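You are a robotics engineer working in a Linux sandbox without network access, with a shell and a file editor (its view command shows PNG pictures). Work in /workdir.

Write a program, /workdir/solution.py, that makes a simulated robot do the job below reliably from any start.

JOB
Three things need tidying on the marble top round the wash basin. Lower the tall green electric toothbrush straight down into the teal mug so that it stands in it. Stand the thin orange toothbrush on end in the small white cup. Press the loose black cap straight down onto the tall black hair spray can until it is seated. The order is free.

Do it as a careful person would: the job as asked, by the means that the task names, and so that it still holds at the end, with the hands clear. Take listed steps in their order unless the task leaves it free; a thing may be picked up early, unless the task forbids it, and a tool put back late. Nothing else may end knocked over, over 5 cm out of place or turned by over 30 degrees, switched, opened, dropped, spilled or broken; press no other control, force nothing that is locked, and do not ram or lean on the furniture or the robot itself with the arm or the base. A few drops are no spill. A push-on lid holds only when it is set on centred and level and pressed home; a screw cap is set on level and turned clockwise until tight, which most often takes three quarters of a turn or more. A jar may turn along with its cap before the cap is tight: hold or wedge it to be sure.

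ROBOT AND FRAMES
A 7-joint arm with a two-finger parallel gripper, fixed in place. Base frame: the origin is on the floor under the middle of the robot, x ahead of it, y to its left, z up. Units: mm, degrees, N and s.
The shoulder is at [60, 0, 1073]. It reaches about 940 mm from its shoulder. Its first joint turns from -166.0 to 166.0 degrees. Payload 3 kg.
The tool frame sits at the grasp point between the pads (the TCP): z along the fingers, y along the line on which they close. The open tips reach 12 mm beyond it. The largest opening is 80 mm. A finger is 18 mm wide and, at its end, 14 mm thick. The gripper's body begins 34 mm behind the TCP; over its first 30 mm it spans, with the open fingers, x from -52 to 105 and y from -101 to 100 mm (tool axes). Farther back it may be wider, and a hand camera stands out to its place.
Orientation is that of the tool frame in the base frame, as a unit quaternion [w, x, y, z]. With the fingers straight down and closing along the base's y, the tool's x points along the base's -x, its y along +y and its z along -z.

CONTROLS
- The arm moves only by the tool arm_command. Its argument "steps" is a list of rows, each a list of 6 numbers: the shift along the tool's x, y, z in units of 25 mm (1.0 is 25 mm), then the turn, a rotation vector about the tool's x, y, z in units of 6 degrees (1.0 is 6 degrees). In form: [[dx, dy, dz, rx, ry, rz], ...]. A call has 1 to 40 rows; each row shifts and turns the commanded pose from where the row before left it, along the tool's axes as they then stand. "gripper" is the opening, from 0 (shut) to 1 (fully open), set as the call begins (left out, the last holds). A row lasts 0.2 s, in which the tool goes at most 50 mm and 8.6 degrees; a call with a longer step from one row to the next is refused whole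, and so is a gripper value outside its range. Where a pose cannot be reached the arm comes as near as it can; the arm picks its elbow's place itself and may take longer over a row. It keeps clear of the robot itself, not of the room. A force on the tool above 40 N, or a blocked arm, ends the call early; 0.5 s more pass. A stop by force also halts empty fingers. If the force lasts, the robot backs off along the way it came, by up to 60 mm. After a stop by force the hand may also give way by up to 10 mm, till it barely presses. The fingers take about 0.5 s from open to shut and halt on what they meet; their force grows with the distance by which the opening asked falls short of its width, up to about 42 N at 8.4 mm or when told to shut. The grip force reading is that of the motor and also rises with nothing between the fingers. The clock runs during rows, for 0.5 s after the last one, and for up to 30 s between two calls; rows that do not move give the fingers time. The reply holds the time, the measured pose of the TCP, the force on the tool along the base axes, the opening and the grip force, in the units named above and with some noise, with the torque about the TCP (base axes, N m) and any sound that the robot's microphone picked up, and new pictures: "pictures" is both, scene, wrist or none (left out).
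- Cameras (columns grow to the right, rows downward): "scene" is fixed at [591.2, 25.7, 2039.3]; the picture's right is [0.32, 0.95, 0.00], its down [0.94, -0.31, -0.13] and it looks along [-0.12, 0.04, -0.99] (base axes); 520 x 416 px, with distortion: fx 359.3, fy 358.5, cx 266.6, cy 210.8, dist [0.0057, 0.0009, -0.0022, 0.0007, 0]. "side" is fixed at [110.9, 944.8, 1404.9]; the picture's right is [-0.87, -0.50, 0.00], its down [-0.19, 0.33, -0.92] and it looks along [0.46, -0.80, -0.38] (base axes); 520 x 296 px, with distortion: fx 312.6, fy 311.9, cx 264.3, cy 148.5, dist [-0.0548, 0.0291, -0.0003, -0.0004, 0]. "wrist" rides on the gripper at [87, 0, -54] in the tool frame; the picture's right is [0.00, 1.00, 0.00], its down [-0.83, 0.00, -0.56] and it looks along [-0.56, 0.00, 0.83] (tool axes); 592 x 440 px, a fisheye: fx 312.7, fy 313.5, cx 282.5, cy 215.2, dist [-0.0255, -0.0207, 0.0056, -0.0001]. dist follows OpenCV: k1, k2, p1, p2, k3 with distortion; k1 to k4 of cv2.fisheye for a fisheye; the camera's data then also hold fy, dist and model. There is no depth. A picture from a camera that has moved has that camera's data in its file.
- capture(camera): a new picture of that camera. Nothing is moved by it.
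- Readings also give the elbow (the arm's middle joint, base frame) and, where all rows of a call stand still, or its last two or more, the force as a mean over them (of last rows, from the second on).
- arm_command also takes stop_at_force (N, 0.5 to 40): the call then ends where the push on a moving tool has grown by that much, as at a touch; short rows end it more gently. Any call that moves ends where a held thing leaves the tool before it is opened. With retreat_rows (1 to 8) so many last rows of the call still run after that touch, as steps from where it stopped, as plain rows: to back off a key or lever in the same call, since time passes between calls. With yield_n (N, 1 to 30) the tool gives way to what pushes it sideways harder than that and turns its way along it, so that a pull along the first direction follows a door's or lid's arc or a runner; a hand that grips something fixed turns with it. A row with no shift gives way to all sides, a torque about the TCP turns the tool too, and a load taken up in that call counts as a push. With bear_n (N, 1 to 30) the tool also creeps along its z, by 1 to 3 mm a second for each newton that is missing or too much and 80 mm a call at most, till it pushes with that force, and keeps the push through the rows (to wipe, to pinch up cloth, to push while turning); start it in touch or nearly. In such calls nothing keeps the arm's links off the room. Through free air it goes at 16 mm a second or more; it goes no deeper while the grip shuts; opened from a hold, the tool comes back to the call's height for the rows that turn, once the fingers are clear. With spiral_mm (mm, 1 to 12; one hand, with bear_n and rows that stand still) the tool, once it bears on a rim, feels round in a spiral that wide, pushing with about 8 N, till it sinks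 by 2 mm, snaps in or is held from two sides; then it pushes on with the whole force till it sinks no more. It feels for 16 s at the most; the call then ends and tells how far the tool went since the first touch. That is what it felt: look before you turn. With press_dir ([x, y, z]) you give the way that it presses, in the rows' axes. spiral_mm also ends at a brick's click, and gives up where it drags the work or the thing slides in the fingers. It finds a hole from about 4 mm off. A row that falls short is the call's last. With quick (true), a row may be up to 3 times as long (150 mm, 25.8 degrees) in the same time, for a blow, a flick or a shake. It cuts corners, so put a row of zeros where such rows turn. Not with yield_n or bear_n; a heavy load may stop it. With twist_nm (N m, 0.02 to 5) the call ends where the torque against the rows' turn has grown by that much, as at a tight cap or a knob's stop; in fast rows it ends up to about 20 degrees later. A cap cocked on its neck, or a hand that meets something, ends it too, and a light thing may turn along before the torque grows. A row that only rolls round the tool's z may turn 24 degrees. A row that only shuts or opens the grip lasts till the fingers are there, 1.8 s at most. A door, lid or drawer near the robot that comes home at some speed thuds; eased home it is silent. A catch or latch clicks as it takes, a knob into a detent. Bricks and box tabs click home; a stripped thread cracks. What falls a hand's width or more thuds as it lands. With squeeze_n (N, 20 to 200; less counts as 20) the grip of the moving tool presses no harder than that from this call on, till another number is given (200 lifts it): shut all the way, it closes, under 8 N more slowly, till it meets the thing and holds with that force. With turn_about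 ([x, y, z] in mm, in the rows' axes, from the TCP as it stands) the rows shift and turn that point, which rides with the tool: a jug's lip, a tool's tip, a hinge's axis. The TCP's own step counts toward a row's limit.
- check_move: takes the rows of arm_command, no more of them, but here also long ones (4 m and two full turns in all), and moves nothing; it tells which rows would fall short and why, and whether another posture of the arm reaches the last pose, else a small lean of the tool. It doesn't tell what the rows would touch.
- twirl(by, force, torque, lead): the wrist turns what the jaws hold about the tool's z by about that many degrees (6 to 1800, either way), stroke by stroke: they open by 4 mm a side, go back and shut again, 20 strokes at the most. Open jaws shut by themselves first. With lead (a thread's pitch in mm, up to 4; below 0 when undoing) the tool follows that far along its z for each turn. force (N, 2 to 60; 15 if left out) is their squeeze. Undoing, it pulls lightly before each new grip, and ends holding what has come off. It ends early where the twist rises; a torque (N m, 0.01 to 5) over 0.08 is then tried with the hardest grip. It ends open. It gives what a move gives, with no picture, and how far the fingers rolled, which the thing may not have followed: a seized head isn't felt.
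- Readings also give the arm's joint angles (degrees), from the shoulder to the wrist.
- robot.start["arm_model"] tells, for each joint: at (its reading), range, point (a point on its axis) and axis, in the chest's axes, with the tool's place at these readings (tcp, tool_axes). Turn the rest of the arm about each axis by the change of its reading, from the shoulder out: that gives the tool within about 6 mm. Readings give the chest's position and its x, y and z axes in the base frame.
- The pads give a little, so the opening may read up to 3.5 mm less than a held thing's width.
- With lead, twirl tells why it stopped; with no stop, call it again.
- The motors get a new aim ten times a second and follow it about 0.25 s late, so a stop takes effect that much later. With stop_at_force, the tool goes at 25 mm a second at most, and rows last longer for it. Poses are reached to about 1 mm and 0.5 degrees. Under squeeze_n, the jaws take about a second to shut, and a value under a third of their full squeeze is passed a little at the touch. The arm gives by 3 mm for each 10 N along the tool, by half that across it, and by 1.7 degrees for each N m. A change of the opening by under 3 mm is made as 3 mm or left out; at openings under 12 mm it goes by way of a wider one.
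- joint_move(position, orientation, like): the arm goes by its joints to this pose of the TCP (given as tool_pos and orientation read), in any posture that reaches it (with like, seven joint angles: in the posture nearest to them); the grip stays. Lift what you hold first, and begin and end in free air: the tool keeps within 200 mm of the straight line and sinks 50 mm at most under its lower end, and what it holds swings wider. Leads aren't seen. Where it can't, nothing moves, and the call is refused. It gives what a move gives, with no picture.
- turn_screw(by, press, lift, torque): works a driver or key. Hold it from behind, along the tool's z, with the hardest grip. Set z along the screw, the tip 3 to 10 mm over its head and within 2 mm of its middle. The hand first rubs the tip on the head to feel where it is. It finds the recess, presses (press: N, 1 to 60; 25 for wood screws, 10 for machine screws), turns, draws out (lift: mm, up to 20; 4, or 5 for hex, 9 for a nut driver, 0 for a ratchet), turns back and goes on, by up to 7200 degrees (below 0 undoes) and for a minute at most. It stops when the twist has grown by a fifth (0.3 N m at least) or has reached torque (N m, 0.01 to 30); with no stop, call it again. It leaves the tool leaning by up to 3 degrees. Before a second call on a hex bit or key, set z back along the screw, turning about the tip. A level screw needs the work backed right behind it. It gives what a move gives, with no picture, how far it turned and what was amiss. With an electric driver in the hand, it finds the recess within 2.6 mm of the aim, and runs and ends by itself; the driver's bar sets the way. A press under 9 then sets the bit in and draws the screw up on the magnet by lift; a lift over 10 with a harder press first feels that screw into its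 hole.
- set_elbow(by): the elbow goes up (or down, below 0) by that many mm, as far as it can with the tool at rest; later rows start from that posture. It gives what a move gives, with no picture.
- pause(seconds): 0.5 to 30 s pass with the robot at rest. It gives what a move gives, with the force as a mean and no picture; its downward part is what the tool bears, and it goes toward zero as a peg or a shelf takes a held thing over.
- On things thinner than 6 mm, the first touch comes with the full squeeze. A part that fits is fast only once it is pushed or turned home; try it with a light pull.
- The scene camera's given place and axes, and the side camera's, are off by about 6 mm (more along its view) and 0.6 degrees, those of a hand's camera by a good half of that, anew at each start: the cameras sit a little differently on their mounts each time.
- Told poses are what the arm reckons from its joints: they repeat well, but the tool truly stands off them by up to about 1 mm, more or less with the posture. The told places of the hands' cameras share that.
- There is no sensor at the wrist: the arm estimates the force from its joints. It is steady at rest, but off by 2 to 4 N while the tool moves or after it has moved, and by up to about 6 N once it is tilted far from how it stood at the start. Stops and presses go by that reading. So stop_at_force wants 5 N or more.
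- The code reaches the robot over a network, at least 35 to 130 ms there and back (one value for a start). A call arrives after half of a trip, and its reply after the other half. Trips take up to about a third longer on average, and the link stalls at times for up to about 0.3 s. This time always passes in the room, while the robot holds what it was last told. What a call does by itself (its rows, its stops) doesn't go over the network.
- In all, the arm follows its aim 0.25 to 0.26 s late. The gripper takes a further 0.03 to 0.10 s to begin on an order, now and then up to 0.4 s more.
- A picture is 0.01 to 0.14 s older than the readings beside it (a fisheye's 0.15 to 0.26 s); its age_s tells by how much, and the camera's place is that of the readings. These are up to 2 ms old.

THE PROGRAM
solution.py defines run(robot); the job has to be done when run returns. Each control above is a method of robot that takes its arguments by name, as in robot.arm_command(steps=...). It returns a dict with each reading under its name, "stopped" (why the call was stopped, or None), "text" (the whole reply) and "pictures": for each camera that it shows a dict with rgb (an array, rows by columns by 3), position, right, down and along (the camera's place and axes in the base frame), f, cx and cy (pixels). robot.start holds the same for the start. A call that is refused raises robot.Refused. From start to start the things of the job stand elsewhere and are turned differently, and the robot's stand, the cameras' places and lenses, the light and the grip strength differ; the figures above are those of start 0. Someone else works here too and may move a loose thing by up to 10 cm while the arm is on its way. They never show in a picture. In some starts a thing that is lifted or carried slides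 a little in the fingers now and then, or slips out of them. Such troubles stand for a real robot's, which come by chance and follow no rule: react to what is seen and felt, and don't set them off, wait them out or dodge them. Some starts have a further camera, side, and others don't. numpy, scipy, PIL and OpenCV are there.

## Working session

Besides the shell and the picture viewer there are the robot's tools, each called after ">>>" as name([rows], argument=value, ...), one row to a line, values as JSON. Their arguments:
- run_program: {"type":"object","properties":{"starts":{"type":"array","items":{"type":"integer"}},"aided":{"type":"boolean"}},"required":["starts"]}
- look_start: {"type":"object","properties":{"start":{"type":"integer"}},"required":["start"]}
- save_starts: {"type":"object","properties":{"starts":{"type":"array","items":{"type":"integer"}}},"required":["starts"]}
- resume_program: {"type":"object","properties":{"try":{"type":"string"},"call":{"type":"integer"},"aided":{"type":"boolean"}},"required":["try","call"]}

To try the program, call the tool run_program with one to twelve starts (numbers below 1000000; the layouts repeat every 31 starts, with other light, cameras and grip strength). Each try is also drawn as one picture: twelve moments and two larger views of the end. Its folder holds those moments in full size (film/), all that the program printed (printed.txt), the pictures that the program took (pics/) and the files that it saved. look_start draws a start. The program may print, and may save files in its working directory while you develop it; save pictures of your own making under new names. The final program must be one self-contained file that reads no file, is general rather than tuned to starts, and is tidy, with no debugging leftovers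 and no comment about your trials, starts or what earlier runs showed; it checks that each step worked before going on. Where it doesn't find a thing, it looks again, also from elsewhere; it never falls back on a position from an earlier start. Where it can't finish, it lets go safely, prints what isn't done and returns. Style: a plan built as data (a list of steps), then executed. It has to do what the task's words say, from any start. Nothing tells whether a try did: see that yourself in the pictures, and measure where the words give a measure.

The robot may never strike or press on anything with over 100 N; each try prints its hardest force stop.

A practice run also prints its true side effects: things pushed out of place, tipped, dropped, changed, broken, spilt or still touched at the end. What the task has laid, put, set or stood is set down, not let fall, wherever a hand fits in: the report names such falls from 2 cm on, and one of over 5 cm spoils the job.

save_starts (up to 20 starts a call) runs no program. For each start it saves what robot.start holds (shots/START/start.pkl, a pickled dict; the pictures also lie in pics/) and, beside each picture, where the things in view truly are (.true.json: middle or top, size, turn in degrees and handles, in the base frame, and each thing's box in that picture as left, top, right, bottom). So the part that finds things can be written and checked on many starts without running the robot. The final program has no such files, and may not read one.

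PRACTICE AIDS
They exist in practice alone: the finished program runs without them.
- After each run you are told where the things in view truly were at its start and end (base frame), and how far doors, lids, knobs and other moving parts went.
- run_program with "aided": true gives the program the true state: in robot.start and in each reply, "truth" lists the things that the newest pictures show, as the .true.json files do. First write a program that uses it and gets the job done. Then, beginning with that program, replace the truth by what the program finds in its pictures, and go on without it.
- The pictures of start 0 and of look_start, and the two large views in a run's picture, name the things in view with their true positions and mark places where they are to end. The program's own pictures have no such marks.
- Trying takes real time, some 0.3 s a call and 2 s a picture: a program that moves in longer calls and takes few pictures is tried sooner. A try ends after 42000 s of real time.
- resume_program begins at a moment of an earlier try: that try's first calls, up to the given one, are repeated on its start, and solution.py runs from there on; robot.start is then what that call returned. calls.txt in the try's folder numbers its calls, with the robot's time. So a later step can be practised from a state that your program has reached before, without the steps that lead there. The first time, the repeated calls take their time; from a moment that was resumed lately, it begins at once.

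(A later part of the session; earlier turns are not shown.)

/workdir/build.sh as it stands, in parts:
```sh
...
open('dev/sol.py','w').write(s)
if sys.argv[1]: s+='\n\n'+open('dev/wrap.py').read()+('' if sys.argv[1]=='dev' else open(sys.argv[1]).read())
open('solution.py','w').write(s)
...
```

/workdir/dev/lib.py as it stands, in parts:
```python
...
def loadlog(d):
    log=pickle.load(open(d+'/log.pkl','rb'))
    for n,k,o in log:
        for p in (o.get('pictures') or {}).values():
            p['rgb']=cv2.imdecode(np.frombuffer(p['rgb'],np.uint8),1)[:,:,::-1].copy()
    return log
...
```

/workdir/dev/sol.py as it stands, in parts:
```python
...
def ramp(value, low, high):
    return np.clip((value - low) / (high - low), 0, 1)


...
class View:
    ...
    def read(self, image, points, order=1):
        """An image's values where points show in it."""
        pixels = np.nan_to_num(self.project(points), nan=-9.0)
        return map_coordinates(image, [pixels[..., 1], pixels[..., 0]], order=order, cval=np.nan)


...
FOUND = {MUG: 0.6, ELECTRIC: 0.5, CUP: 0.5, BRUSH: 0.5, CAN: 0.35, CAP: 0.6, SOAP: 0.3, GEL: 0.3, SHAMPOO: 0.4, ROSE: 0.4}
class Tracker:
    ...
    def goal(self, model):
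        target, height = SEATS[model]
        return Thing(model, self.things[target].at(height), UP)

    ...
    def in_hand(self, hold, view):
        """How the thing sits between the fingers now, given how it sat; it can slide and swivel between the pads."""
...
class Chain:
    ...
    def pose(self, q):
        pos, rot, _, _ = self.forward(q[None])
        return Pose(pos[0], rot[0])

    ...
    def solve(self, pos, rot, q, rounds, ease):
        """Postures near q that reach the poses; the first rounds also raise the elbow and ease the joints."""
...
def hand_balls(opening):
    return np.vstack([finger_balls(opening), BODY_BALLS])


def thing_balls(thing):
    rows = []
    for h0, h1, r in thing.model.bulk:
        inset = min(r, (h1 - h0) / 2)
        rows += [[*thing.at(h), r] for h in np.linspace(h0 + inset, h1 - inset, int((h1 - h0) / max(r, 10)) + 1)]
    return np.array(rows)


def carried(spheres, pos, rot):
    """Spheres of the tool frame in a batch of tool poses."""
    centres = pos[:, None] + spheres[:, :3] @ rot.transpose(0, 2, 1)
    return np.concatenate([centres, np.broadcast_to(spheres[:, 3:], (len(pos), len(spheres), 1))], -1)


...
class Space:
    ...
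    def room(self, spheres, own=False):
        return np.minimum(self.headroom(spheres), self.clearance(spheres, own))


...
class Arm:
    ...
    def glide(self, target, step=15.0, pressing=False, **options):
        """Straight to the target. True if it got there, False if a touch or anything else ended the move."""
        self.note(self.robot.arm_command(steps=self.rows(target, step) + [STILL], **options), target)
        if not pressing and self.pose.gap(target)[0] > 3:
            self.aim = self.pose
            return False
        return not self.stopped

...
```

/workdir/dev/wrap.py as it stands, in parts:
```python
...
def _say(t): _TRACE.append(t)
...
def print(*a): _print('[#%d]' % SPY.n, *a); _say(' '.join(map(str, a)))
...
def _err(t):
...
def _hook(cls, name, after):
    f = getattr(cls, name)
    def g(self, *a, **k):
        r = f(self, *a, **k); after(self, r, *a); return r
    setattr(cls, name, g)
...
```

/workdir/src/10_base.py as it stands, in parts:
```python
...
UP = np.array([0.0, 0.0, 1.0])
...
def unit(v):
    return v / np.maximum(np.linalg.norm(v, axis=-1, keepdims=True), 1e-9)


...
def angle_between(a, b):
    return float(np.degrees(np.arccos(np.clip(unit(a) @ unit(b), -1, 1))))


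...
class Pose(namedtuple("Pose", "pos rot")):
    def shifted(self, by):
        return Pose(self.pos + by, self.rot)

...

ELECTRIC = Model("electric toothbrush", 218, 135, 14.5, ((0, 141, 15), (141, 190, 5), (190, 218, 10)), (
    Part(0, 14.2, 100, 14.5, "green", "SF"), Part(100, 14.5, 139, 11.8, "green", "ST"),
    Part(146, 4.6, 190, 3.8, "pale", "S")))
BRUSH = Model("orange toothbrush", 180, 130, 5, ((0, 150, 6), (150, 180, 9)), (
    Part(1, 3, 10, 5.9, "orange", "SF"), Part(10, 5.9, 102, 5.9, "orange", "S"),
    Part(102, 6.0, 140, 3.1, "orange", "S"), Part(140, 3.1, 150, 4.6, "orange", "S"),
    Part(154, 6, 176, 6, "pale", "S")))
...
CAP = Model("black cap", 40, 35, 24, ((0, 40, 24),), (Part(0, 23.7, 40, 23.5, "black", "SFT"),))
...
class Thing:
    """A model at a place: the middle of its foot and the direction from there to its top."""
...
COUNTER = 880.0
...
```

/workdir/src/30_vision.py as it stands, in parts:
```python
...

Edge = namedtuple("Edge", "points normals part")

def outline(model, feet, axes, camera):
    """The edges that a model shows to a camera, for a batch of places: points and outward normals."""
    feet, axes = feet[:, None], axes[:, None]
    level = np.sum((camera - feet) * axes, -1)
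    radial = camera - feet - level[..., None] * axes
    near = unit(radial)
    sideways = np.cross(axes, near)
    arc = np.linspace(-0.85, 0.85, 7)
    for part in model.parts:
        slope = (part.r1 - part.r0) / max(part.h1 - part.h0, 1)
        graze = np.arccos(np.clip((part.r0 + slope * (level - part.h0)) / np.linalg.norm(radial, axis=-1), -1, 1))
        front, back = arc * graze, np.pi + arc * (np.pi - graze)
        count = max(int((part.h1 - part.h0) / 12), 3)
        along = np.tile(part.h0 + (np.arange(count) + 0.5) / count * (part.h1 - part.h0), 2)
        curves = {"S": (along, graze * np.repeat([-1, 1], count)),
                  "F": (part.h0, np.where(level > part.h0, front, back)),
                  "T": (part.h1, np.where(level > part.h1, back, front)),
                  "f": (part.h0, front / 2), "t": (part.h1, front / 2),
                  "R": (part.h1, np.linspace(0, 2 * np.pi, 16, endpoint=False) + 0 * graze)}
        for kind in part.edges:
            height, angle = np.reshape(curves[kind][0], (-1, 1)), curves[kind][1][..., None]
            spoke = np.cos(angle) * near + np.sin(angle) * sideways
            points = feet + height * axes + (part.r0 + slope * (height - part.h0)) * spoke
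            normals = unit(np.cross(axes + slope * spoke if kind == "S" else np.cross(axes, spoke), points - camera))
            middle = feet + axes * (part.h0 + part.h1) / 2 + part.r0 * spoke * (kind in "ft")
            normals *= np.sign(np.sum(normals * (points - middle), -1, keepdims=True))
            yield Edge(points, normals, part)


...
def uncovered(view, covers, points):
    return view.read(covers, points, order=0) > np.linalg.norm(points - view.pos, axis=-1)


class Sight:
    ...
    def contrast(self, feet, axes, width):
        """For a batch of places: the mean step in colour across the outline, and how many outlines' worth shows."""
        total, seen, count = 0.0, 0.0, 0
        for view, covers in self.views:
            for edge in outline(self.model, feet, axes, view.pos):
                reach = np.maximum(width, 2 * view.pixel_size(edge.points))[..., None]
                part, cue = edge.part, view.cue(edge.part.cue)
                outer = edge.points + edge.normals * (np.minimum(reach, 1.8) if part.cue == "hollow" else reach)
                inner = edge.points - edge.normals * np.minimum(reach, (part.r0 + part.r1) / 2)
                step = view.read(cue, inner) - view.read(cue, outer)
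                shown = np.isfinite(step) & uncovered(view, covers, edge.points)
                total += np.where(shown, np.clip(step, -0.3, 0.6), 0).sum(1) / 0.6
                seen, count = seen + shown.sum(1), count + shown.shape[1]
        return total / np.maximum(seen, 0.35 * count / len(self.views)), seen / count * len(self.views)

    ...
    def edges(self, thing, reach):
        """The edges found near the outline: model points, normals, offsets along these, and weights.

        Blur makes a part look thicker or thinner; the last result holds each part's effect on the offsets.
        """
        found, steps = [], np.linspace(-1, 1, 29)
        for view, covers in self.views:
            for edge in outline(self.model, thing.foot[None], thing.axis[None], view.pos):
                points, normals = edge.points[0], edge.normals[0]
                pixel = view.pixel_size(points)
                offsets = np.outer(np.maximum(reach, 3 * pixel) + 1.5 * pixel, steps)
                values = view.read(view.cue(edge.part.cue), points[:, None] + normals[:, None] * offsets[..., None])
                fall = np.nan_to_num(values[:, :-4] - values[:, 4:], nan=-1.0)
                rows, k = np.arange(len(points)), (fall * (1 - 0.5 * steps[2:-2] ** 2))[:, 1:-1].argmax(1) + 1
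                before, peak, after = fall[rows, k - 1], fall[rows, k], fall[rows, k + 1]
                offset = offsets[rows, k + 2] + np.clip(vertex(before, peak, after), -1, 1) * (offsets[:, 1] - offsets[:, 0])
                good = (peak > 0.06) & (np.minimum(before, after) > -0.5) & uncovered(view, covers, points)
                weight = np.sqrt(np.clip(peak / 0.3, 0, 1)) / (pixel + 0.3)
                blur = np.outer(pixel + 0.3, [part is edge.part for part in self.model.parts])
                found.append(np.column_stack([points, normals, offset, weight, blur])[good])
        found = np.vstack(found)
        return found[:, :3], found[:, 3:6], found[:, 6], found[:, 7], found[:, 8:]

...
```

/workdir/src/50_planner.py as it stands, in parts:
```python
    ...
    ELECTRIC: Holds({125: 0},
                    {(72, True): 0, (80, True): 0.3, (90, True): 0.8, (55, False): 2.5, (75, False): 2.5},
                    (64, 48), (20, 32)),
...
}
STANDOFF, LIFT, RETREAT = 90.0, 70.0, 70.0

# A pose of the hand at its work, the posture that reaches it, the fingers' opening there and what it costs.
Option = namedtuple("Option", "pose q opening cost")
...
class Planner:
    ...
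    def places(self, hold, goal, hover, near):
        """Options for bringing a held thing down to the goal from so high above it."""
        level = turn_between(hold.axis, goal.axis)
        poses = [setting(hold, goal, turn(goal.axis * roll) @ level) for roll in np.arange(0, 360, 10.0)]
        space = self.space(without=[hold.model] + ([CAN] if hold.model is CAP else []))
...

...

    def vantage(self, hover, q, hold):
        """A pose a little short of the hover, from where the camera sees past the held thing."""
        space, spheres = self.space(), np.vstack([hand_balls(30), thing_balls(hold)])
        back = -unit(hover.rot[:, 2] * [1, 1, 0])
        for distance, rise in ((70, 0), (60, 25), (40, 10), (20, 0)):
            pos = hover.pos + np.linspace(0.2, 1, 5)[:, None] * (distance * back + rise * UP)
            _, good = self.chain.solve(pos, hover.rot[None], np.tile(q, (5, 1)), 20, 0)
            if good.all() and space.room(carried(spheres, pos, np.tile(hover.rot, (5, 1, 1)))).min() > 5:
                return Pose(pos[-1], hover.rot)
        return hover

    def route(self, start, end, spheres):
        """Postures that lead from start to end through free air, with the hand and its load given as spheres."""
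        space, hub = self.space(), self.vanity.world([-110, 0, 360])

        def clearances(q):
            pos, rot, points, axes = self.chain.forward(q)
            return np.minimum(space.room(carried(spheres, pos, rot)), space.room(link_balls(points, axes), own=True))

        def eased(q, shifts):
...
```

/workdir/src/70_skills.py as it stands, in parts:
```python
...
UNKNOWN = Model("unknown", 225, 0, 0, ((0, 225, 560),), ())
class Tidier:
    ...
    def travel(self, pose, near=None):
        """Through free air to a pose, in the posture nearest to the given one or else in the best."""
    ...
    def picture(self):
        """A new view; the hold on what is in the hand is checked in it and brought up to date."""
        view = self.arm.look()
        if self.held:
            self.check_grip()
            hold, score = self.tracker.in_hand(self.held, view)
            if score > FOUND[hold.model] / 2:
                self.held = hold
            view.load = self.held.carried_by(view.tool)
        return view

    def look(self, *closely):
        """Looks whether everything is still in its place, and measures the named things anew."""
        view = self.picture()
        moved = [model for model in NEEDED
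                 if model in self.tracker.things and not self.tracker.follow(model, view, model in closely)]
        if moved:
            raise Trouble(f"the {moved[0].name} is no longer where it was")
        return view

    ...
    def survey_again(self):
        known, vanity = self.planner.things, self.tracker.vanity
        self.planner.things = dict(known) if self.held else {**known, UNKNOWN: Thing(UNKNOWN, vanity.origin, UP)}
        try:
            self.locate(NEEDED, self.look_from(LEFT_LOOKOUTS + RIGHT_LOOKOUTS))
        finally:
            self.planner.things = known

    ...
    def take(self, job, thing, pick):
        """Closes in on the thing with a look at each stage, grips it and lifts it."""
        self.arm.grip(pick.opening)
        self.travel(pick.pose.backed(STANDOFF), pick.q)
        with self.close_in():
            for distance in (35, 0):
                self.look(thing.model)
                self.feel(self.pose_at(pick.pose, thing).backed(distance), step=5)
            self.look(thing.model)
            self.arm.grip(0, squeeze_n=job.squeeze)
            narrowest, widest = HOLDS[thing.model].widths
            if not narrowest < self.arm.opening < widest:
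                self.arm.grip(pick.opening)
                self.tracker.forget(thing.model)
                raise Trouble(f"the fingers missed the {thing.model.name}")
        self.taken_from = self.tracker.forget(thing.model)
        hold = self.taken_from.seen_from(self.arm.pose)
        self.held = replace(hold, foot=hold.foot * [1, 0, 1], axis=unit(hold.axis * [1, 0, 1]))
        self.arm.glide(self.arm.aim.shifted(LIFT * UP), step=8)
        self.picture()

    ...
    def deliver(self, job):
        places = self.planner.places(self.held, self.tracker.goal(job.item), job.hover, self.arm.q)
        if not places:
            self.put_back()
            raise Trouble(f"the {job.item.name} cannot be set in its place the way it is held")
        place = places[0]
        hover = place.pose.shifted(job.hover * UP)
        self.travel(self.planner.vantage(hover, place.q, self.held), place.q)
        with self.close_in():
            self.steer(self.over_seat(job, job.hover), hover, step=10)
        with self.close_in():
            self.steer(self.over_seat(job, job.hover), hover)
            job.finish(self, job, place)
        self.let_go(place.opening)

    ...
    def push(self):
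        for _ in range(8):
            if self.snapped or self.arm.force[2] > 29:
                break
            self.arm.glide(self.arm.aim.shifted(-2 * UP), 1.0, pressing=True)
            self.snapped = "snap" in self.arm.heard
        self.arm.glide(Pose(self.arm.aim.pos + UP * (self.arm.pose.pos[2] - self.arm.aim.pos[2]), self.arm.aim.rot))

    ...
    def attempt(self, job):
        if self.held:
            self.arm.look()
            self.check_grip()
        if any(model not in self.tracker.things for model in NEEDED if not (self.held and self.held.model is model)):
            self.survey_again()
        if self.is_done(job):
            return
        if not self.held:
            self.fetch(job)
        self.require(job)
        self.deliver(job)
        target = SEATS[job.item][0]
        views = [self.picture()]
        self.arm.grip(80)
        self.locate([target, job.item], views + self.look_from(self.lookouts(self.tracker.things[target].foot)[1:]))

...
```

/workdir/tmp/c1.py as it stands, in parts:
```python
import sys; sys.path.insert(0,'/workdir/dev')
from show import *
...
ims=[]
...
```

View /workdir/tmp/a.png

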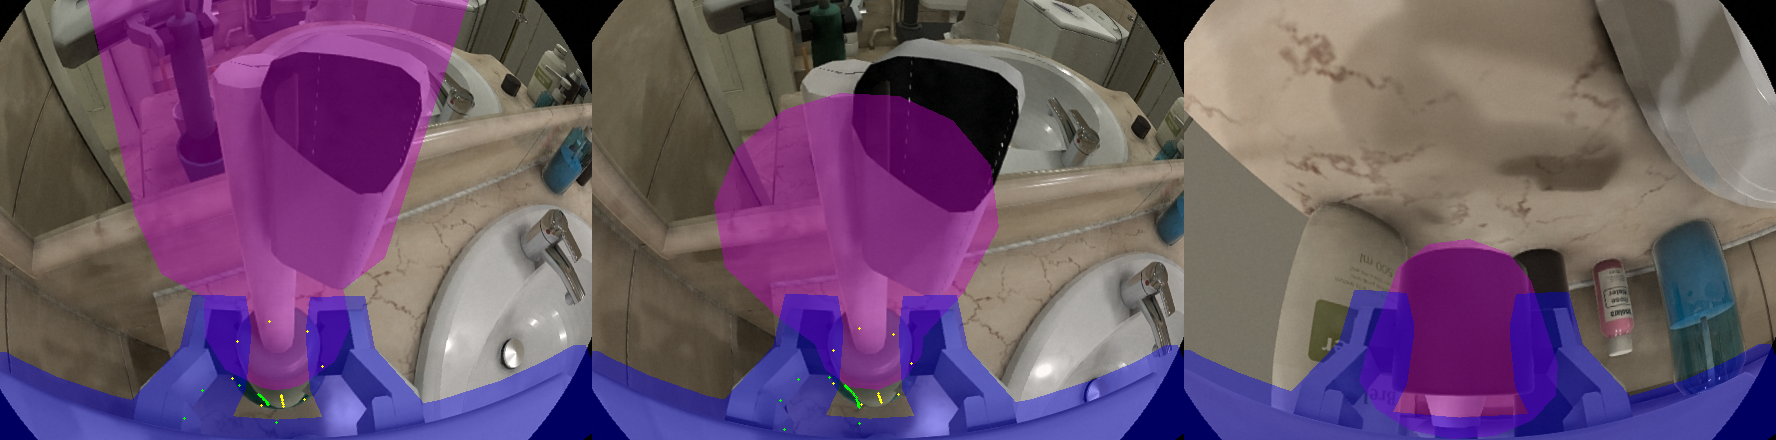

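```bash
cd /workdir
python3 - <<'E'
import re
def sub(f,a,b,n=1):
    s=open(f).read(); assert a in s,(f,a); open(f,'w').write(s.replace(a,b,n))
f='src/30_vision.py'
sub(f,'Edge = namedtuple("Edge", "points normals part")','Edge = namedtuple("Edge", "points normals weights part")')
sub(f,'''    """The edges that a model shows to a camera, for a batch of places: points and outward normals."""''',
'''    """The edges that a model shows to a camera, for a batch of places. Points that crowd together weigh less."""''')
sub(f,'''            normals = unit(np.cross(axes + slope * spoke if kind == "S" else np.cross(axes, spoke), points - camera))
''','''            normals = np.cross(axes + slope * spoke if kind == "S" else np.cross(axes, spoke), unit(points - camera))
            spread = np.minimum(np.ptp(angle, axis=1), 1) * (np.linalg.norm(normals, axis=-1) if kind == "S" else 1)
''')
sub(f,'''            normals *= np.sign(np.sum(normals * (points - middle), -1, keepdims=True))
            yield Edge(points, normals, part)''','''            normals = unit(normals) * np.sign(np.sum(normals * (points - middle), -1, keepdims=True))
            yield Edge(points, normals, np.broadcast_to(ramp(spread, 0.1, 0.45), points.shape[:2]), part)''')
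sub(f,'''                shown = np.isfinite(step) & uncovered(view, covers, edge.points)
                total += np.where(shown, np.clip(step, -0.3, 0.6), 0).sum(1) / 0.6
''','''                shown = edge.weights * (np.isfinite(step) & uncovered(view, covers, edge.points))
                total += (shown * np.clip(np.nan_to_num(step), -0.3, 0.6)).sum(1) / 0.6
''')
sub(f,'weight = np.sqrt(np.clip(peak / 0.3, 0, 1)) / (pixel + 0.3)','weight = np.sqrt(edge.weights[0] * np.clip(peak / 0.3, 0, 1)) / (pixel + 0.3)')
sub('src/10_base.py','((0, 141, 15), (141, 190, 5), (190, 218, 10))','((0, 141, 15), (141, 190, 5), (190, 218, 16))')
f='src/50_planner.py'
sub(f,'{(72, True): 0, (80, True): 0.3, (90, True): 0.8, (55, False): 2.5, (75, False): 2.5}','{(80, True): 0, (90, True): 0.5, (55, False): 2.5, (75, False): 2.5}')
s=open(f).read()
a=s.index('    def vantage'); b=s.index('    def route')
s=s[:a]+'''    def vantage(self, hover, q, hold, target):
        """A pose near the hover from where the camera has a clear view of the target, past the fingers and their load."""
        space, spheres = self.space(), np.vstack([hand_balls(30), thing_balls(hold)])
        back, side = -unit(hover.rot[:, 2] * [1, 1, 0]), hover.rot[:, 1]
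        side = side * np.sign(side @ (self.vanity.origin - target.foot))
        for behind, beside, rise in VANTAGES[hold.model]:
            pos = hover.pos + np.linspace(0.2, 1, 5)[:, None] * (behind * back + beside * side + rise * UP)
            _, good = self.chain.solve(pos, hover.rot[None], np.tile(q, (5, 1)), 20, 0)
            if good.all() and space.room(carried(spheres, pos, np.tile(hover.rot, (5, 1, 1)))).min() > 5:
                return Pose(pos[-1], hover.rot)
        return hover

'''+s[b:]
s=s.replace('STANDOFF, LIFT, RETREAT = 90.0, 70.0, 70.0','''STANDOFF, LIFT, RETREAT = 90.0, 70.0, 70.0
ASIDE = ((90, 70, 0), (90, -70, 0), (70, 70, 30), (70, -70, 30), (40, 70, 10), (40, -70, 10), (70, 0, 0), (30, 0, 0))
VANTAGES = {ELECTRIC: ASIDE, BRUSH: ASIDE, CAP: ((40, 0, 10), (20, 0, 0))}''')
open(f,'w').write(s)
f='src/70_skills.py'
sub(f,'''            hold, score = self.tracker.in_hand(self.held, view)
            if score > FOUND[hold.model] / 2:
                self.held = hold
''','')
sub(f,'self.planner.vantage(hover, place.q, self.held)','self.planner.vantage(hover, place.q, self.held, self.tracker.goal(job.item))')
sub(f,'''        self.planner.things = dict(known) if self.held else {**known, UNKNOWN: Thing(UNKNOWN, vanity.origin, UP)}
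''','''        if not self.held:
            self.travel(self.arm.pose.shifted(max(COUNTER + 300 - self.arm.pose.pos[2], 0) * UP))
            self.planner.things = {**known, UNKNOWN: Thing(UNKNOWN, vanity.origin, UP)}
''')
sub(f,'for _ in range(8):\n            if not self.is_done','for _ in range(4):\n            if not self.is_done')
sub(f,'''        self.arm.glide(self.arm.aim.shifted(LIFT * UP), step=8)
        self.picture()''','''        self.picture()
        self.arm.glide(self.arm.aim.shifted(LIFT * UP), step=8)
        self.picture()''')
f='dev/wrap.py'
s=open(f).read()
s=re.sub(r"_hook\(Tracker, 'in_hand'.*\n","_hook(Tidier, 'picture', lambda s, v: s.held and _say('#%d held s=%.1f slant=%.1f w=%.1f %s' % (SPY.n, -s.held.foot @ s.held.axis, angle_between(-s.held.axis, UP), v.__dict__.get('w', s.arm.opening), _err(v.load))))\n",s)
open(f,'w').write(s)
E
./build.sh dev && python3 tmp/c1.py && sed -n 1,30p tmp/t5.py; python3 - <<'E'
import sys; sys.path.insert(0,'/workdir/dev')
from lib import *
log=loadlog('/workdir/runs/011_start0')
for n,k,o in log:
    if k.get('n') in (160,165): print([t for t in o['truth'] if t['name']=='toothbrush'])
E
```

```text
66 (0.14134524833588374, 0.07142857142857142) (0.33958613667655124, 0.11885514311391386) [    8.42 10000.  ]
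137 (0.0, 0.0) (0.0, 0.0) [   19.96 10000.  ]
469 (0.0, 0.0) (0.0, 0.0) [   64.62 10000.  ]
import sys,time,pickle; sys.path.insert(0,'/workdir/dev')
from data import *
eyes=pickle.load(open('tmp/eyes.pkl','rb'));ims=[]
MS=(MUG,ELECTRIC,CUP,BRUSH,CAN,SOAP,GEL,SHAMPOO,CAP,ROSE)
print('   ',*[f'{m.name[:20]:20s}' for m in MS])
for s in SURVEYS:
    log=loadlog(f'runs/007_start{s}');eye=Eye();eye.mount_error,eye.white=eyes[s];V=views_of(log,eye);T=log_truth(log,s);th=true_things(T);van=true_vanity(T)
    spots=van.spots(6,0);K={};row=[];t0=time.time()
    for m in MS:
        si=Sight(V,m,K.values())
        free=spots[np.all([np.linalg.norm((spots-o.foot)[:,:2],axis=1)>o.model.bulk[0][2] for o in K.values() if o.model is not BRUSH]+[spots[:,0]>-1e9],0)]
        if m is BRUSH:
            mid=free+[0,0,5];c=sum(np.nan_to_num(v.read(v.cue('orange'),mid)) for v in V);mid=mid[np.argsort(-c)[:150]]
            ax=np.repeat(heading(np.arange(0,360,6.)),len(mid),0);t,sc=si.search(np.tile(mid,(60,1))-ax*70,ax,LYING)
        else: t,sc=si.search(free,np.tile(UP,(len(free),1)),STANDING)
        K[m]=t
    for m in MS:
        si=Sight(V,m,[o for o in K.values() if o.model is not m]);t=K[m]=si.fit(K[m],LYING if m is BRUSH else STANDING,4);sc=si.judge(t)[0]
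        if m is BRUSH: d=t.at(90)-th[m].at(90);e=f'{d@th[m].axis:5.1f}{d@np.cross(UP,th[m].axis):5.1f}{angle_between(t.axis,th[m].axis):4.1f}'
        else: d=van.rot.T@(t.foot-th[m].foot if m in th else t.foot-K[CAP].foot);e=f'{d[0]:6.1f} {d[1]:6.1f} '
        row.append(f'{e} {sc:4.2f}|')
    print(f'{s:3d}',*row,f'{time.time()-t0:.0f}s')
[{'name': 'toothbrush', 'centre': [469.0, 420.0, 959.0], 'size': [180.0, 13.0, 18.0], 'yaw': -8.0, 'tilt': 0, 'foot_top_z': [950.0, 968.0]}]
[{'name': 'toothbrush', 'centre': [568.0, 414.0, 1075.0], 'size': [180.0, 13.0, 18.0], 'yaw': 119.0, 'tilt': 89, 'foot_top_z': [985.0, 1165.0]}]
```

>>> run_program(starts=[0,1,2,3], aided=true)

```text
start 0: the program ran to its end; ended at 251 s after 130 calls; force stops 0; side effects: none; picture: runs/012_start0/film.png
truly, at the start (base frame, mm): electric toothbrush middle [458.0, 577.0, 989.0], turned 78.0 degrees; toothbrush middle [470.0, 420.0, 889.0], turned -8.0 degrees; rinsing cup top [580.0, 487.0, 884.0], turned 180.0 degrees; hair spray can middle [723.0, -241.0, 979.0], turned 90.0 degrees
truly, at the end (base frame, mm): electric toothbrush middle [680.0, 482.0, 993.0], turned 40.0 degrees; tooth mug top [680.0, 482.0, 884.0], turned 180.0 degrees; toothbrush middle [575.0, 485.0, 974.0], turned -98.0 degrees; rinsing cup top [580.0, 487.0, 884.0], turned 180.0 degrees; hair spray can middle [724.0, -241.0, 979.0], turned 90.0 degrees; basin tap lever middle [666.0, 95.0, 957.0], turned to -0.0 degrees (shut 0.0, open 28.0); soap dispenser pump middle [739.0, -100.0, 1057.0], slid to -0.0 (shut 0.0, open 14.0); basin plug middle [523.0, 105.0, 755.0], turned 180.0 degrees
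truly, parts that move: shower gel flip cap turns from 0 (shut) to 130 (open) degrees: -0 at the start, -0 to -0 on the way, -0 at the end; soap dispenser pump slides from 0 (shut) to 14 (open) mm: -0 at the start, -0 to -0 on the way, -0 at the end; shampoo flip cap turns from 0 (shut) to 130 (open) degrees: -0 at the start, -0 to -0 on the way, -0 at the end; basin tap lever turns from 0 (shut) to 28 (open) degrees: -0 at the start, -0 to -0 on the way, -0 at the end; shower wall-side door turns from 0 (shut) to 36 (open) degrees: 31 at the start, 31 to 31 on the way, 31 at the end; electric toothbrush button slides from 0 (shut) to 2 (open) mm: -0 at the start, -0 to -0 on the way, -0 at the end; extractor fan switch turns from -7 (shut) to 7 (open) degrees: -7 at the start, -7 to -7 on the way, -7 at the end; vanity first door turns from 0 (shut) to 88 (open) degrees: 0 at the start, 0 to 0 on the way, 0 at the end
[#130] press the cap onto the spray can: there is no room to grasp the black cap
[#130] press the cap onto the spray can: there is no room to grasp the black cap
[#130] press the cap onto the spray can: there is no room to grasp the black cap
[#130] done: stand the electric toothbrush in the mug
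[#130] done: stand the orange toothbrush in the cup
[#130] NOT done: press the cap onto the spray can
cpu 34 s

start 1: the program ran to its end; ended at 362 s after 197 calls; force stops 0; side effects: none; picture: runs/012_start1/film.png
truly, at the start (base frame, mm): electric toothbrush middle [470.0, 524.0, 989.0], turned -48.0 degrees; tooth mug top [680.0, 531.0, 884.0], turned 180.0 degrees; toothbrush middle [548.0, 429.0, 889.0], turned -11.0 degrees; rinsing cup top [580.0, 536.0, 884.0], turned 180.0 degrees; hair spray can middle [671.0, -154.0, 979.0], turned -73.0 degrees; shower gel flip cap middle [624.0, -294.0, 1068.0], turned to -0.0 degrees (shut 0.0, open 130.0); soap dispenser pump middle [739.0, -51.0, 1057.0], slid to -0.0 (shut 0.0, open 14.0); basin tap lever middle [666.0, 95.0, 957.0], turned to -0.0 degrees (shut 0.0, open 28.0); hair spray can cap middle [580.0, -194.0, 900.0], turned 180.0 degrees; shampoo flip cap middle [728.0, -266.0, 1038.0], turned to -0.0 degrees (shut 0.0, open 130.0); shower gel bottle middle [624.0, -294.0, 970.0], turned -168.0 degrees
truly, at the end (base frame, mm): electric toothbrush middle [680.0, 532.0, 993.0], turned -48.0 degrees; tooth mug top [680.0, 531.0, 884.0], turned 180.0 degrees; toothbrush middle [577.0, 537.0, 974.0], turned -90.0 degrees; rinsing cup top [580.0, 536.0, 884.0], turned 180.0 degrees; hair spray can middle [670.0, -154.0, 979.0], turned -79.0 degrees; basin tap lever middle [666.0, 95.0, 957.0], turned to -0.0 degrees (shut 0.0, open 28.0); hair spray can cap middle [670.0, -154.0, 1070.0], turned 180.0 degrees; soap dispenser pump middle [739.0, -51.0, 1057.0], slid to -0.0 (shut 0.0, open 14.0); basin plug middle [523.0, 105.0, 755.0], turned 180.0 degrees
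truly, parts that move: shower gel flip cap turns from 0 (shut) to 130 (open) degrees: -0 at the start, -0 to -0 on the way, -0 at the end; soap dispenser pump slides from 0 (shut) to 14 (open) mm: -0 at the start, -0 to -0 on the way, -0 at the end; basin tap lever turns from 0 (shut) to 28 (open) degrees: -0 at the start, -0 to -0 on the way, -0 at the end; shampoo flip cap turns from 0 (shut) to 130 (open) degrees: -0 at the start, -0 to -0 on the way, -0 at the end; shower wall-side door turns from 0 (shut) to 36 (open) degrees: 31 at the start, 31 to 31 on the way, 31 at the end; electric toothbrush button slides from 0 (shut) to 2 (open) mm: -0 at the start, -0 to -0 on the way, -0 at the end; vanity first door turns from 0 (shut) to 88 (open) degrees: 0 at the start, 0 to 0 on the way, 0 at the end; vanity second door turns from 0 (shut) to 88 (open) degrees: 0 at the start, 0 to 0 on the way, 0 at the end
[#78] stand the orange toothbrush in the cup: the orange toothbrush is no longer where it was
[#82] stand the orange toothbrush in the cup: the orange toothbrush is no longer where it was
[#197] done: stand the electric toothbrush in the mug
[#197] done: stand the orange toothbrush in the cup
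[#197] done: press the cap onto the spray can
cpu 45 s

start 2: the program ran to its end; ended at 194 s after 95 calls; force stops 0; side effects: rinse cup tipped; guest brush on the floor; rinse cup was pushed out of place; guest brush was dropped, not set down; picture: runs/012_start2/film.png
truly, at the start (base frame, mm): electric toothbrush middle [673.0, 620.0, 989.0], turned -146.0 degrees; tooth mug top [680.0, 523.0, 884.0], turned 180.0 degrees; toothbrush middle [496.0, 464.0, 889.0], turned 0.0 degrees; rinsing cup top [580.0, 528.0, 884.0], turned 180.0 degrees; hair spray can middle [717.0, -205.0, 979.0], turned 4.0 degrees; rinsing cup middle [580.0, 528.0, 915.0], turned 180.0 degrees; basin tap lever middle [666.0, 145.0, 957.0], turned to -0.0 degrees (shut 0.0, open 28.0)
truly, at the end (base frame, mm): electric toothbrush middle [678.0, 521.0, 993.0], turned -168.0 degrees; tooth mug top [680.0, 523.0, 884.0], turned 180.0 degrees; toothbrush middle [306.0, 557.0, 6.0], turned 31.0 degrees; rinsing cup top [558.0, 521.0, 906.0], turned 97.0 degrees; hair spray can middle [717.0, -205.0, 979.0], turned 4.0 degrees; rinsing cup middle [527.0, 525.0, 908.0], turned 97.0 degrees; electric toothbrush button middle [675.0, 537.0, 984.0], slid to -0.0 (shut 0.0, open 2.0); tooth mug middle [680.0, 523.0, 928.0], turned 180.0 degrees
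truly, parts that move: basin tap lever turns from 0 (shut) to 28 (open) degrees: -0 at the start, -0 to -0 on the way, -0 at the end; soap dispenser pump slides from 0 (shut) to 14 (open) mm: -0 at the start, -0 to -0 on the way, -0 at the end; shower gel flip cap turns from 0 (shut) to 130 (open) degrees: -0 at the start, -0 to -0 on the way, -0 at the end; shampoo flip cap turns from 0 (shut) to 130 (open) degrees: -0 at the start, -0 to -0 on the way, -0 at the end; shower wall-side door turns from 0 (shut) to 36 (open) degrees: 31 at the start, 31 to 31 on the way, 31 at the end; electric toothbrush button slides from 0 (shut) to 2 (open) mm: -0 at the start, -0 to -0 on the way, -0 at the end; vanity first door turns from 0 (shut) to 88 (open) degrees: 0 at the start, 0 to 0 on the way, 0 at the end; vanity second door turns from 0 (shut) to 88 (open) degrees: 0 at the start, 0 to 0 on the way, 0 at the end
[#95] stand the orange toothbrush in the cup: the orange toothbrush is no longer where it was
[#95] stand the orange toothbrush in the cup: a pose is out of reach
[#95] stand the orange toothbrush in the cup: a pose is out of reach
[#95] press the cap onto the spray can: a pose is out of reach
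[#95] press the cap onto the spray can: a pose is out of reach
[#95] press the cap onto the spray can: a pose is out of reach
[#95] press the cap onto the spray can: a pose is out of reach
[#95] done: stand the electric toothbrush in the mug
[#95] NOT done: stand the orange toothbrush in the cup
[#95] NOT done: press the cap onto the spray can
cpu 36 s

start 3: the program ran to its end; ended at 269 s after 141 calls; force stops 0; side effects: none; picture: runs/012_start3/film.png
truly, at the start (base frame, mm): electric toothbrush middle [473.0, 615.0, 989.0], turned -146.0 degrees; tooth mug top [680.0, 584.0, 884.0], turned 180.0 degrees; toothbrush middle [655.0, 497.0, 889.0], turned -164.0 degrees; rinsing cup top [580.0, 589.0, 884.0], turned -180.0 degrees; hair spray can middle [683.0, -113.0, 979.0], turned 109.0 degrees; electric toothbrush button middle [464.0, 629.0, 980.0], slid to -0.0 (shut 0.0, open 2.0)
truly, at the end (base frame, mm): electric toothbrush middle [677.0, 583.0, 993.0], turned -169.0 degrees; tooth mug top [680.0, 584.0, 884.0], turned 180.0 degrees; toothbrush middle [576.0, 590.0, 974.0], turned 0.0 degrees; rinsing cup top [580.0, 589.0, 884.0], turned -180.0 degrees; hair spray can middle [684.0, -113.0, 979.0], turned 109.0 degrees; basin tap lever middle [666.0, 145.0, 957.0], turned to -0.0 degrees (shut 0.0, open 28.0); soap dispenser pump middle [739.0, 2.0, 1057.0], slid to -0.0 (shut 0.0, open 14.0); hair spray can cap middle [684.0, -113.0, 1070.0], turned -171.0 degrees; basin plug middle [523.0, 155.0, 755.0], turned -180.0 degrees
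truly, parts that move: electric toothbrush button slides from 0 (shut) to 2 (open) mm: -0 at the start, -0 to -0 on the way, -0 at the end; shower gel flip cap turns from 0 (shut) to 130 (open) degrees: -0 at the start, -0 to -0 on the way, -0 at the end; soap dispenser pump slides from 0 (shut) to 14 (open) mm: -0 at the start, -0 to -0 on the way, -0 at the end; shampoo flip cap turns from 0 (shut) to 130 (open) degrees: -0 at the start, -0 to -0 on the way, -0 at the end; basin tap lever turns from 0 (shut) to 28 (open) degrees: -0 at the start, -0 to -0 on the way, -0 at the end; shower wall-side door turns from 0 (shut) to 36 (open) degrees: 31 at the start, 31 to 31 on the way, 31 at the end
[#141] press the cap onto the spray can: there is no room to grasp the black cap
[#141] press the cap onto the spray can: there is no room to grasp the black cap
[#141] press the cap onto the spray can: there is no room to grasp the black cap
[#141] done: stand the electric toothbrush in the mug
[#141] done: stand the orange toothbrush in the cup
[#141] NOT done: press the cap onto the spray can
cpu 41 s
```

```bash
cd /workdir; for s in 0 2; do echo == $s; grep -v "search all" runs/012_start$s/trace.txt | grep -v "search near" | cut -c1-190; done
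```

```text
== 0
#17 transfer electric toothbrush cost 1.9 w64
#23 follow True toothbrush c=[457.4 576.8 989. ] tilt=0 b=0 ERR=[-0.6 -0.2  0. ] truetilt=0 [0.8 1. ]
#25 follow True toothbrush c=[457.6 576.6 989. ] tilt=0 b=0 ERR=[-0.4 -0.4  0. ] truetilt=0 [0.68 0.91]
#27 follow True toothbrush c=[458.  576.6 989. ] tilt=0 b=0 ERR=[-0.  -0.4  0. ] truetilt=0 [0.74 0.53]
#29 held s=124.7 slant=79.9 w=25.6 toothbrush c=[457.4 576.3 989. ] tilt=0 b=28 ERR=[ 0.4 -0.7  0. ] truetilt=1
#31 held s=124.7 slant=79.9 w=25.6 toothbrush c=[ 458.1  575.9 1059.1] tilt=0 b=151 ERR=[ 0.1 -0.1  0.1] truetilt=1
#33 held s=124.7 slant=79.9 w=25.6 toothbrush c=[ 583.1  420.9 1109. ] tilt=0 b=138 ERR=[ 0.1 -0.1  0. ] truetilt=1
#33 follow True mug c=[679.6 481.4 927.5] tilt=0 b=0 ERR=[-0.4 -0.6 -0.5] truetilt=0 [0.81 0.29]
#35 held s=124.7 slant=79.9 w=25.6 toothbrush c=[ 679.   481.5 1108.5] tilt=0 b=-63 ERR=[-0.  -0.5 -0.5] truetilt=1
#35 follow True mug c=[679.6 481.4 927.5] tilt=0 b=0 ERR=[-0.4 -0.6 -0.5] truetilt=0 [0. 0.]
#37 held s=124.7 slant=79.9 w=25.6 toothbrush c=[ 679.   481.5 1108.5] tilt=0 b=-63 ERR=[-0.  -0.5 -0.5] truetilt=1
#37 follow True mug c=[679.6 481.4 927.5] tilt=0 b=0 ERR=[-0.4 -0.6 -0.5] truetilt=0 [0. 0.]
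#39 held s=124.7 slant=79.9 w=25.6 toothbrush c=[ 679.5  481.9 1092.1] tilt=0 b=-74 ERR=[-0.5 -0.1  0.1] truetilt=1
#39 follow True mug c=[679.6 481.4 927.5] tilt=0 b=0 ERR=[-0.4 -0.6 -0.5] truetilt=0 [0. 0.]
#41 held s=124.7 slant=79.9 w=25.6 toothbrush c=[ 679.   481.4 1053.4] tilt=0 b=-74 ERR=[-0.   0.4 -0.6] truetilt=0
#41 follow True mug c=[679.6 481.4 927.5] tilt=0 b=0 ERR=[-0.4 -0.6 -0.5] truetilt=0 [0. 0.]
#43 arm_command stop=stopped in row 9: the force on the tool changed by as much as was asked; the commanded pose now lies on the ro heard=None F=[3.3, 0.2, 0.8] at [679.0, 481.3, 1008.6] w=2
#53 transfer orange toothbrush cost 1.9 w32
#57 follow True toothbrush c=[468.9 419.8 885. ] tilt=90 b=-8 ERR=[-1.1 -0.2 -4. ] truetilt=0 [0.91 1.  ]
#59 follow True toothbrush c=[467.8 419.8 885. ] tilt=90 b=-8 ERR=[-2.2 -0.2 -4. ] truetilt=0 [0.95 0.92]
#61 follow True toothbrush c=[467.1 419.9 885. ] tilt=90 b=-8 ERR=[-2.9 -0.1 -4. ] truetilt=0 [0.75 0.62]
#63 held s=96.0 slant=80.1 w=12.0 toothbrush c=[467.2 420.6 885. ] tilt=90 b=-8 ERR=[-2.8  0.6 -4. ] truetilt=0
#65 held s=96.0 slant=80.1 w=12.0 toothbrush c=[467.2 420.  955.1] tilt=90 b=-8 ERR=[-2.8  0.  -3.9] truetilt=0
#70 held s=96.0 slant=80.1 w=12.0 toothbrush c=[ 479.2  433.2 1064.8] tilt=0 b=-125 ERR=[ 4.2 -0.8 -3.2] truetilt=90
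#70 follow True cup c=[580.  486.7 915. ] tilt=0 b=0 ERR=[-0.  -0.3  0. ] truetilt=None ERR=[-0.  -0.3  0. ] truetilt=0 [0.92 0.79]
#72 held s=96.0 slant=80.1 w=12.0 toothbrush c=[ 579.9  486.2 1064.8] tilt=0 b=60 ERR=[ 3.9 -0.8 -3.2] truetilt=90
#72 follow True cup c=[580.  486.7 915. ] tilt=0 b=0 ERR=[-0.  -0.3  0. ] truetilt=None ERR=[-0.  -0.3  0. ] truetilt=0 [0. 0.]
#74 held s=96.0 slant=80.1 w=12.0 toothbrush c=[ 579.9  486.2 1064.7] tilt=0 b=65 ERR=[ 3.9 -0.8 -3.3] truetilt=90
#74 follow True cup c=[580.  486.7 915. ] tilt=0 b=0 ERR=[-0.  -0.3  0. ] truetilt=None ERR=[-0.  -0.3  0. ] truetilt=0 [0. 0.]
#76 held s=96.0 slant=80.1 w=12.0 toothbrush c=[ 579.7  486.4 1047.5] tilt=0 b=60 ERR=[ 3.7 -0.6 -3.5] truetilt=90
#76 follow True cup c=[580.  486.7 915. ] tilt=0 b=0 ERR=[-0.  -0.3  0. ] truetilt=None ERR=[-0.  -0.3  0. ] truetilt=0 [0. 0.]
#78 held s=96.0 slant=80.1 w=12.0 toothbrush c=[ 579.5  486.  1010. ] tilt=0 b=60 ERR=[ 3.5 -1.  -3. ] truetilt=90
#78 follow True cup c=[580.  486.7 915. ] tilt=0 b=0 ERR=[-0.  -0.3  0. ] truetilt=None ERR=[-0.  -0.3  0. ] truetilt=0 [0. 0.]
#80 arm_command stop=stopped in row 11: the force on the tool changed by as much as was asked; the commanded pose now lies on the r heard=None F=[2.7, -3.4, 0.0] at [569.5, 487.4, 977.1] w=1
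#89 transfer black cap cost 1.3 w78
#95 follow True cap c=[ 580.4 -243.3  900. ] tilt=0 b=0 ERR=[ 0.4 -0.3  0. ] truetilt=0 [0.92 1.  ]
#97 follow True cap c=[ 580.7 -243.2  900. ] tilt=0 b=0 ERR=[ 0.7 -0.2  0. ] truetilt=0 [0.68 1.  ]
#99 follow True cap c=[ 580.9 -243.2  900. ] tilt=0 b=0 ERR=[ 0.9 -0.2  0. ] truetilt=0 [0.58 1.  ]
#101 held s=25.1 slant=22.2 w=40.6 cap c=[ 580.9 -243.2  900. ] tilt=0 b=66 ERR=[ 0.9 -0.2  0. ] truetilt=0
#103 held s=25.1 slant=22.2 w=40.6 cap c=[ 580.2 -243.3  969.7] tilt=0 b=66 ERR=[ 1.2 -0.3 -0.3] truetilt=0
#106 held s=25.1 slant=22.2 w=40.6 cap c=[ 686.4 -228.9 1129.7] tilt=0 b=-157 ERR=[ 0.4  0.1 -0.3] truetilt=0
#106 follow True can c=[ 723.7 -242.   979. ] tilt=0 b=0 ERR=[ 0.7 -1.   0. ] truetilt=0 [0.3  0.87]
#108 held s=25.1 slant=22.2 w=40.6 cap c=[ 723.7 -241.9 1119.9] tilt=0 b=-157 ERR=[ 0.7  0.1 -0.1] truetilt=0
#108 follow True can c=[ 723.9 -241.4  979. ] tilt=0 b=0 ERR=[ 0.9 -0.4  0. ] truetilt=0 [0.18 0.94]
#110 held s=25.1 slant=22.2 w=40.6 cap c=[ 723.7 -241.9 1119.9] tilt=0 b=-157 ERR=[ 0.7  0.1 -0.1] truetilt=0
#110 follow True can c=[ 724.2 -241.3  979. ] tilt=0 b=0 ERR=[ 1.2 -0.3  0. ] truetilt=0 [0.14 0.95]
#112 held s=25.1 slant=22.2 w=44.5 cap c=[ 723.6 -242.1 1082.3] tilt=0 b=-76 ERR=[ 0.6 -0.1  0.3] truetilt=0
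#112 follow True can c=[ 725.1 -241.3  979. ] tilt=0 b=0 ERR=[ 2.1 -0.3  0. ] truetilt=0 [0.28 0.64]
#114 arm_command stop=stopped in row 14: the force on the tool changed by as much as was asked; the commanded pose now lies on the r heard=None F=[1.8, -0.7, 0.1] at [725.6, -241.2, 1076.3] 
#121 arm_command stop=None heard=snap F=[3.5, -0.8, 18.0] at [725.5, -241.4, 1075.2] w=44.3
#130 transfer black cap None
press the cap onto the spray can: there is no room to grasp the black cap
#130 transfer black cap None
press the cap onto the spray can: there is no room to grasp the black cap
#130 transfer black cap None
press the cap onto the spray can: there is no room to grasp the black cap
done: stand the electric toothbrush in the mug
done: stand the orange toothbrush in the cup
NOT done: press the cap onto the spray can
== 2
#16 transfer electric toothbrush cost 2.4 w64
#20 follow True toothbrush c=[671.7 618.9 989. ] tilt=0 b=0 ERR=[-1.3 -1.1  0. ] truetilt=0 [0.88 1.  ]
#22 follow True toothbrush c=[671.9 618.7 989. ] tilt=0 b=0 ERR=[-1.1 -1.3  0. ] truetilt=0 [0.78 0.92]
#24 follow True toothbrush c=[672.5 618.8 989. ] tilt=0 b=0 ERR=[-0.5 -1.2  0. ] truetilt=0 [0.79 0.53]
#26 held s=125.5 slant=80.3 w=25.7 toothbrush c=[672.3 619.8 989. ] tilt=0 b=-100 ERR=[-0.7 -0.2  0. ] truetilt=1
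#28 held s=125.5 slant=80.3 w=25.7 toothbrush c=[ 672.3  619.2 1059.5] tilt=0 b=-151 ERR=[-0.7  0.2 -0.5] truetilt=1
#31 held s=125.5 slant=80.3 w=25.7 toothbrush c=[ 578.4  470.2 1108.8] tilt=0 b=-174 ERR=[-0.6  0.2 -0.2] truetilt=1
#31 follow True mug c=[679.1 522.9 927.5] tilt=0 b=0 ERR=[-0.9 -0.1 -0.5] truetilt=0 [0.58 0.21]
#33 held s=125.5 slant=80.3 w=25.7 toothbrush c=[ 678.8  522.9 1109.1] tilt=0 b=20 ERR=[-1.2 -0.1  0.1] truetilt=1
#33 follow True mug c=[679.1 522.9 927.5] tilt=0 b=0 ERR=[-0.9 -0.1 -0.5] truetilt=0 [0. 0.]
#35 held s=125.5 slant=80.3 w=25.7 toothbrush c=[ 678.8  522.9 1109. ] tilt=0 b=20 ERR=[-1.2 -0.1  0. ] truetilt=1
#35 follow True mug c=[679.1 522.9 927.5] tilt=0 b=0 ERR=[-0.9 -0.1 -0.5] truetilt=0 [0. 0.]
#37 held s=125.5 slant=80.3 w=25.7 toothbrush c=[ 678.4  522.8 1091.8] tilt=0 b=20 ERR=[-0.6 -0.2 -0.2] truetilt=1
#37 follow True mug c=[679.1 522.9 927.5] tilt=0 b=0 ERR=[-0.9 -0.1 -0.5] truetilt=0 [0. 0.]
#39 held s=125.5 slant=80.3 w=25.7 toothbrush c=[ 678.7  522.8 1054.2] tilt=0 b=20 ERR=[-0.3 -0.2  0.2] truetilt=1
#39 follow True mug c=[679.1 522.9 927.5] tilt=0 b=0 ERR=[-0.9 -0.1 -0.5] truetilt=0 [0. 0.]
#41 arm_command stop=stopped in row 10: the force on the tool changed by as much as was asked; the commanded pose now lies on the r heard=None F=[0.9, 1.0, -0.7] at [677.2, 522.1, 1009.7] w=
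#49 transfer orange toothbrush cost 2.6 w32
#53 follow True toothbrush c=[495.2 463.5 885. ] tilt=90 b=0 ERR=[-0.8 -0.5 -4. ] truetilt=0 [0.95 1.  ]
#55 follow True toothbrush c=[494.7 463.1 885. ] tilt=90 b=0 ERR=[-1.3 -0.9 -4. ] truetilt=0 [0.94 0.98]
#57 follow True toothbrush c=[494.3 463.  885. ] tilt=90 b=0 ERR=[-1.7 -1.  -4. ] truetilt=0 [0.85 0.69]
#59 held s=93.7 slant=89.7 w=12.2 toothbrush c=[494.3 462.4 885. ] tilt=90 b=-0 ERR=[-1.7 -0.6 -4. ] truetilt=0
#61 held s=93.7 slant=89.7 w=12.2 toothbrush c=[495.4 462.9 955. ] tilt=90 b=-0 ERR=[-1.6 -0.1 -4. ] truetilt=0
#65 held s=93.7 slant=89.7 w=12.2 toothbrush c=[ 470.9  493.1 1064.9] tilt=0 b=34 ERR=[ 3.9 -1.9 -2.1] truetilt=90
#65 follow True cup c=[579.6 527.7 915. ] tilt=0 b=0 ERR=[-0.4 -0.3  0. ] truetilt=None ERR=[-0.4 -0.3  0. ] truetilt=0 [0.73 0.5 ]
#67 held s=93.7 slant=89.7 w=12.2 toothbrush c=[ 579.   527.9 1065.3] tilt=0 b=34 ERR=[ 4.  -1.1 -1.7] truetilt=90
#67 follow True cup c=[579.6 527.7 915. ] tilt=0 b=0 ERR=[-0.4 -0.3  0. ] truetilt=None ERR=[-0.4 -0.3  0. ] truetilt=0 [0. 0.]
#69 held s=93.7 slant=89.7 w=12.2 toothbrush c=[ 579.   527.9 1065.2] tilt=0 b=34 ERR=[ 4.  -1.1 -1.8] truetilt=90
#69 follow True cup c=[579.6 527.7 915. ] tilt=0 b=0 ERR=[-0.4 -0.3  0. ] truetilt=None ERR=[-0.4 -0.3  0. ] truetilt=0 [0. 0.]
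#71 held s=93.7 slant=89.7 w=12.2 toothbrush c=[ 579.1  527.8 1047.8] tilt=0 b=34 ERR=[ 4.1 -1.2 -2.2] truetilt=90
#71 follow True cup c=[579.6 527.7 915. ] tilt=0 b=0 ERR=[-0.4 -0.3  0. ] truetilt=None ERR=[-0.4 -0.3  0. ] truetilt=0 [0. 0.]
#73 held s=93.7 slant=89.7 w=12.2 toothbrush c=[ 579.3  528.1 1010.3] tilt=0 b=22 ERR=[ 4.3 -1.9 -1.7] truetilt=90
#73 follow True cup c=[579.6 527.7 915. ] tilt=0 b=0 ERR=[-0.4 -0.3  0. ] truetilt=None ERR=[-0.4 -0.3  0. ] truetilt=0 [0. 0.]
#75 arm_command stop=stopped in row 11: the force on the tool changed by as much as was asked; the commanded pose now lies on the r heard=None F=[2.5, 1.3, -0.1] at [570.8, 530.8, 976.2] w=1
#84 transfer orange toothbrush cost 6.3 w32
#84 transfer orange toothbrush cost 2.0 w32
#84 transfer orange toothbrush cost 1.7 w32
#84 transfer orange toothbrush cost 3.0 w32
#84 transfer orange toothbrush cost 1.5 w32
#84 transfer orange toothbrush cost 2.0 w32
#84 transfer orange toothbrush cost 2.3 w32
#84 transfer orange toothbrush cost 2.5 w32
#84 transfer orange toothbrush cost 2.6 w32
#84 drag [-104.  -26.    0.]
#92 follow True toothbrush c=[555.9 594.6 885. ] tilt=90 b=-60 ERR=[ 18.9  56.6 -74. ] truetilt=131 [-0.01  0.69]
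#93 arm_command stop=None heard=thud, thud F=[1.5, 1.7, -1.3] at [556.2, 600.1, 933.2] w=0.0
#94 follow False None orange toothbrush
stand the orange toothbrush in the cup: the orange toothbrush is no longer where it was
stand the orange toothbrush in the cup: a pose is out of reach
stand the orange toothbrush in the cup: a pose is out of reach
press the cap onto the spray can: a pose is out of reach
press the cap onto the spray can: a pose is out of reach
press the cap onto the spray can: a pose is out of reach
press the cap onto the spray can: a pose is out of reach
done: stand the electric toothbrush in the mug
NOT done: stand the orange toothbrush in the cup
NOT done: press the cap onto the spray can
```

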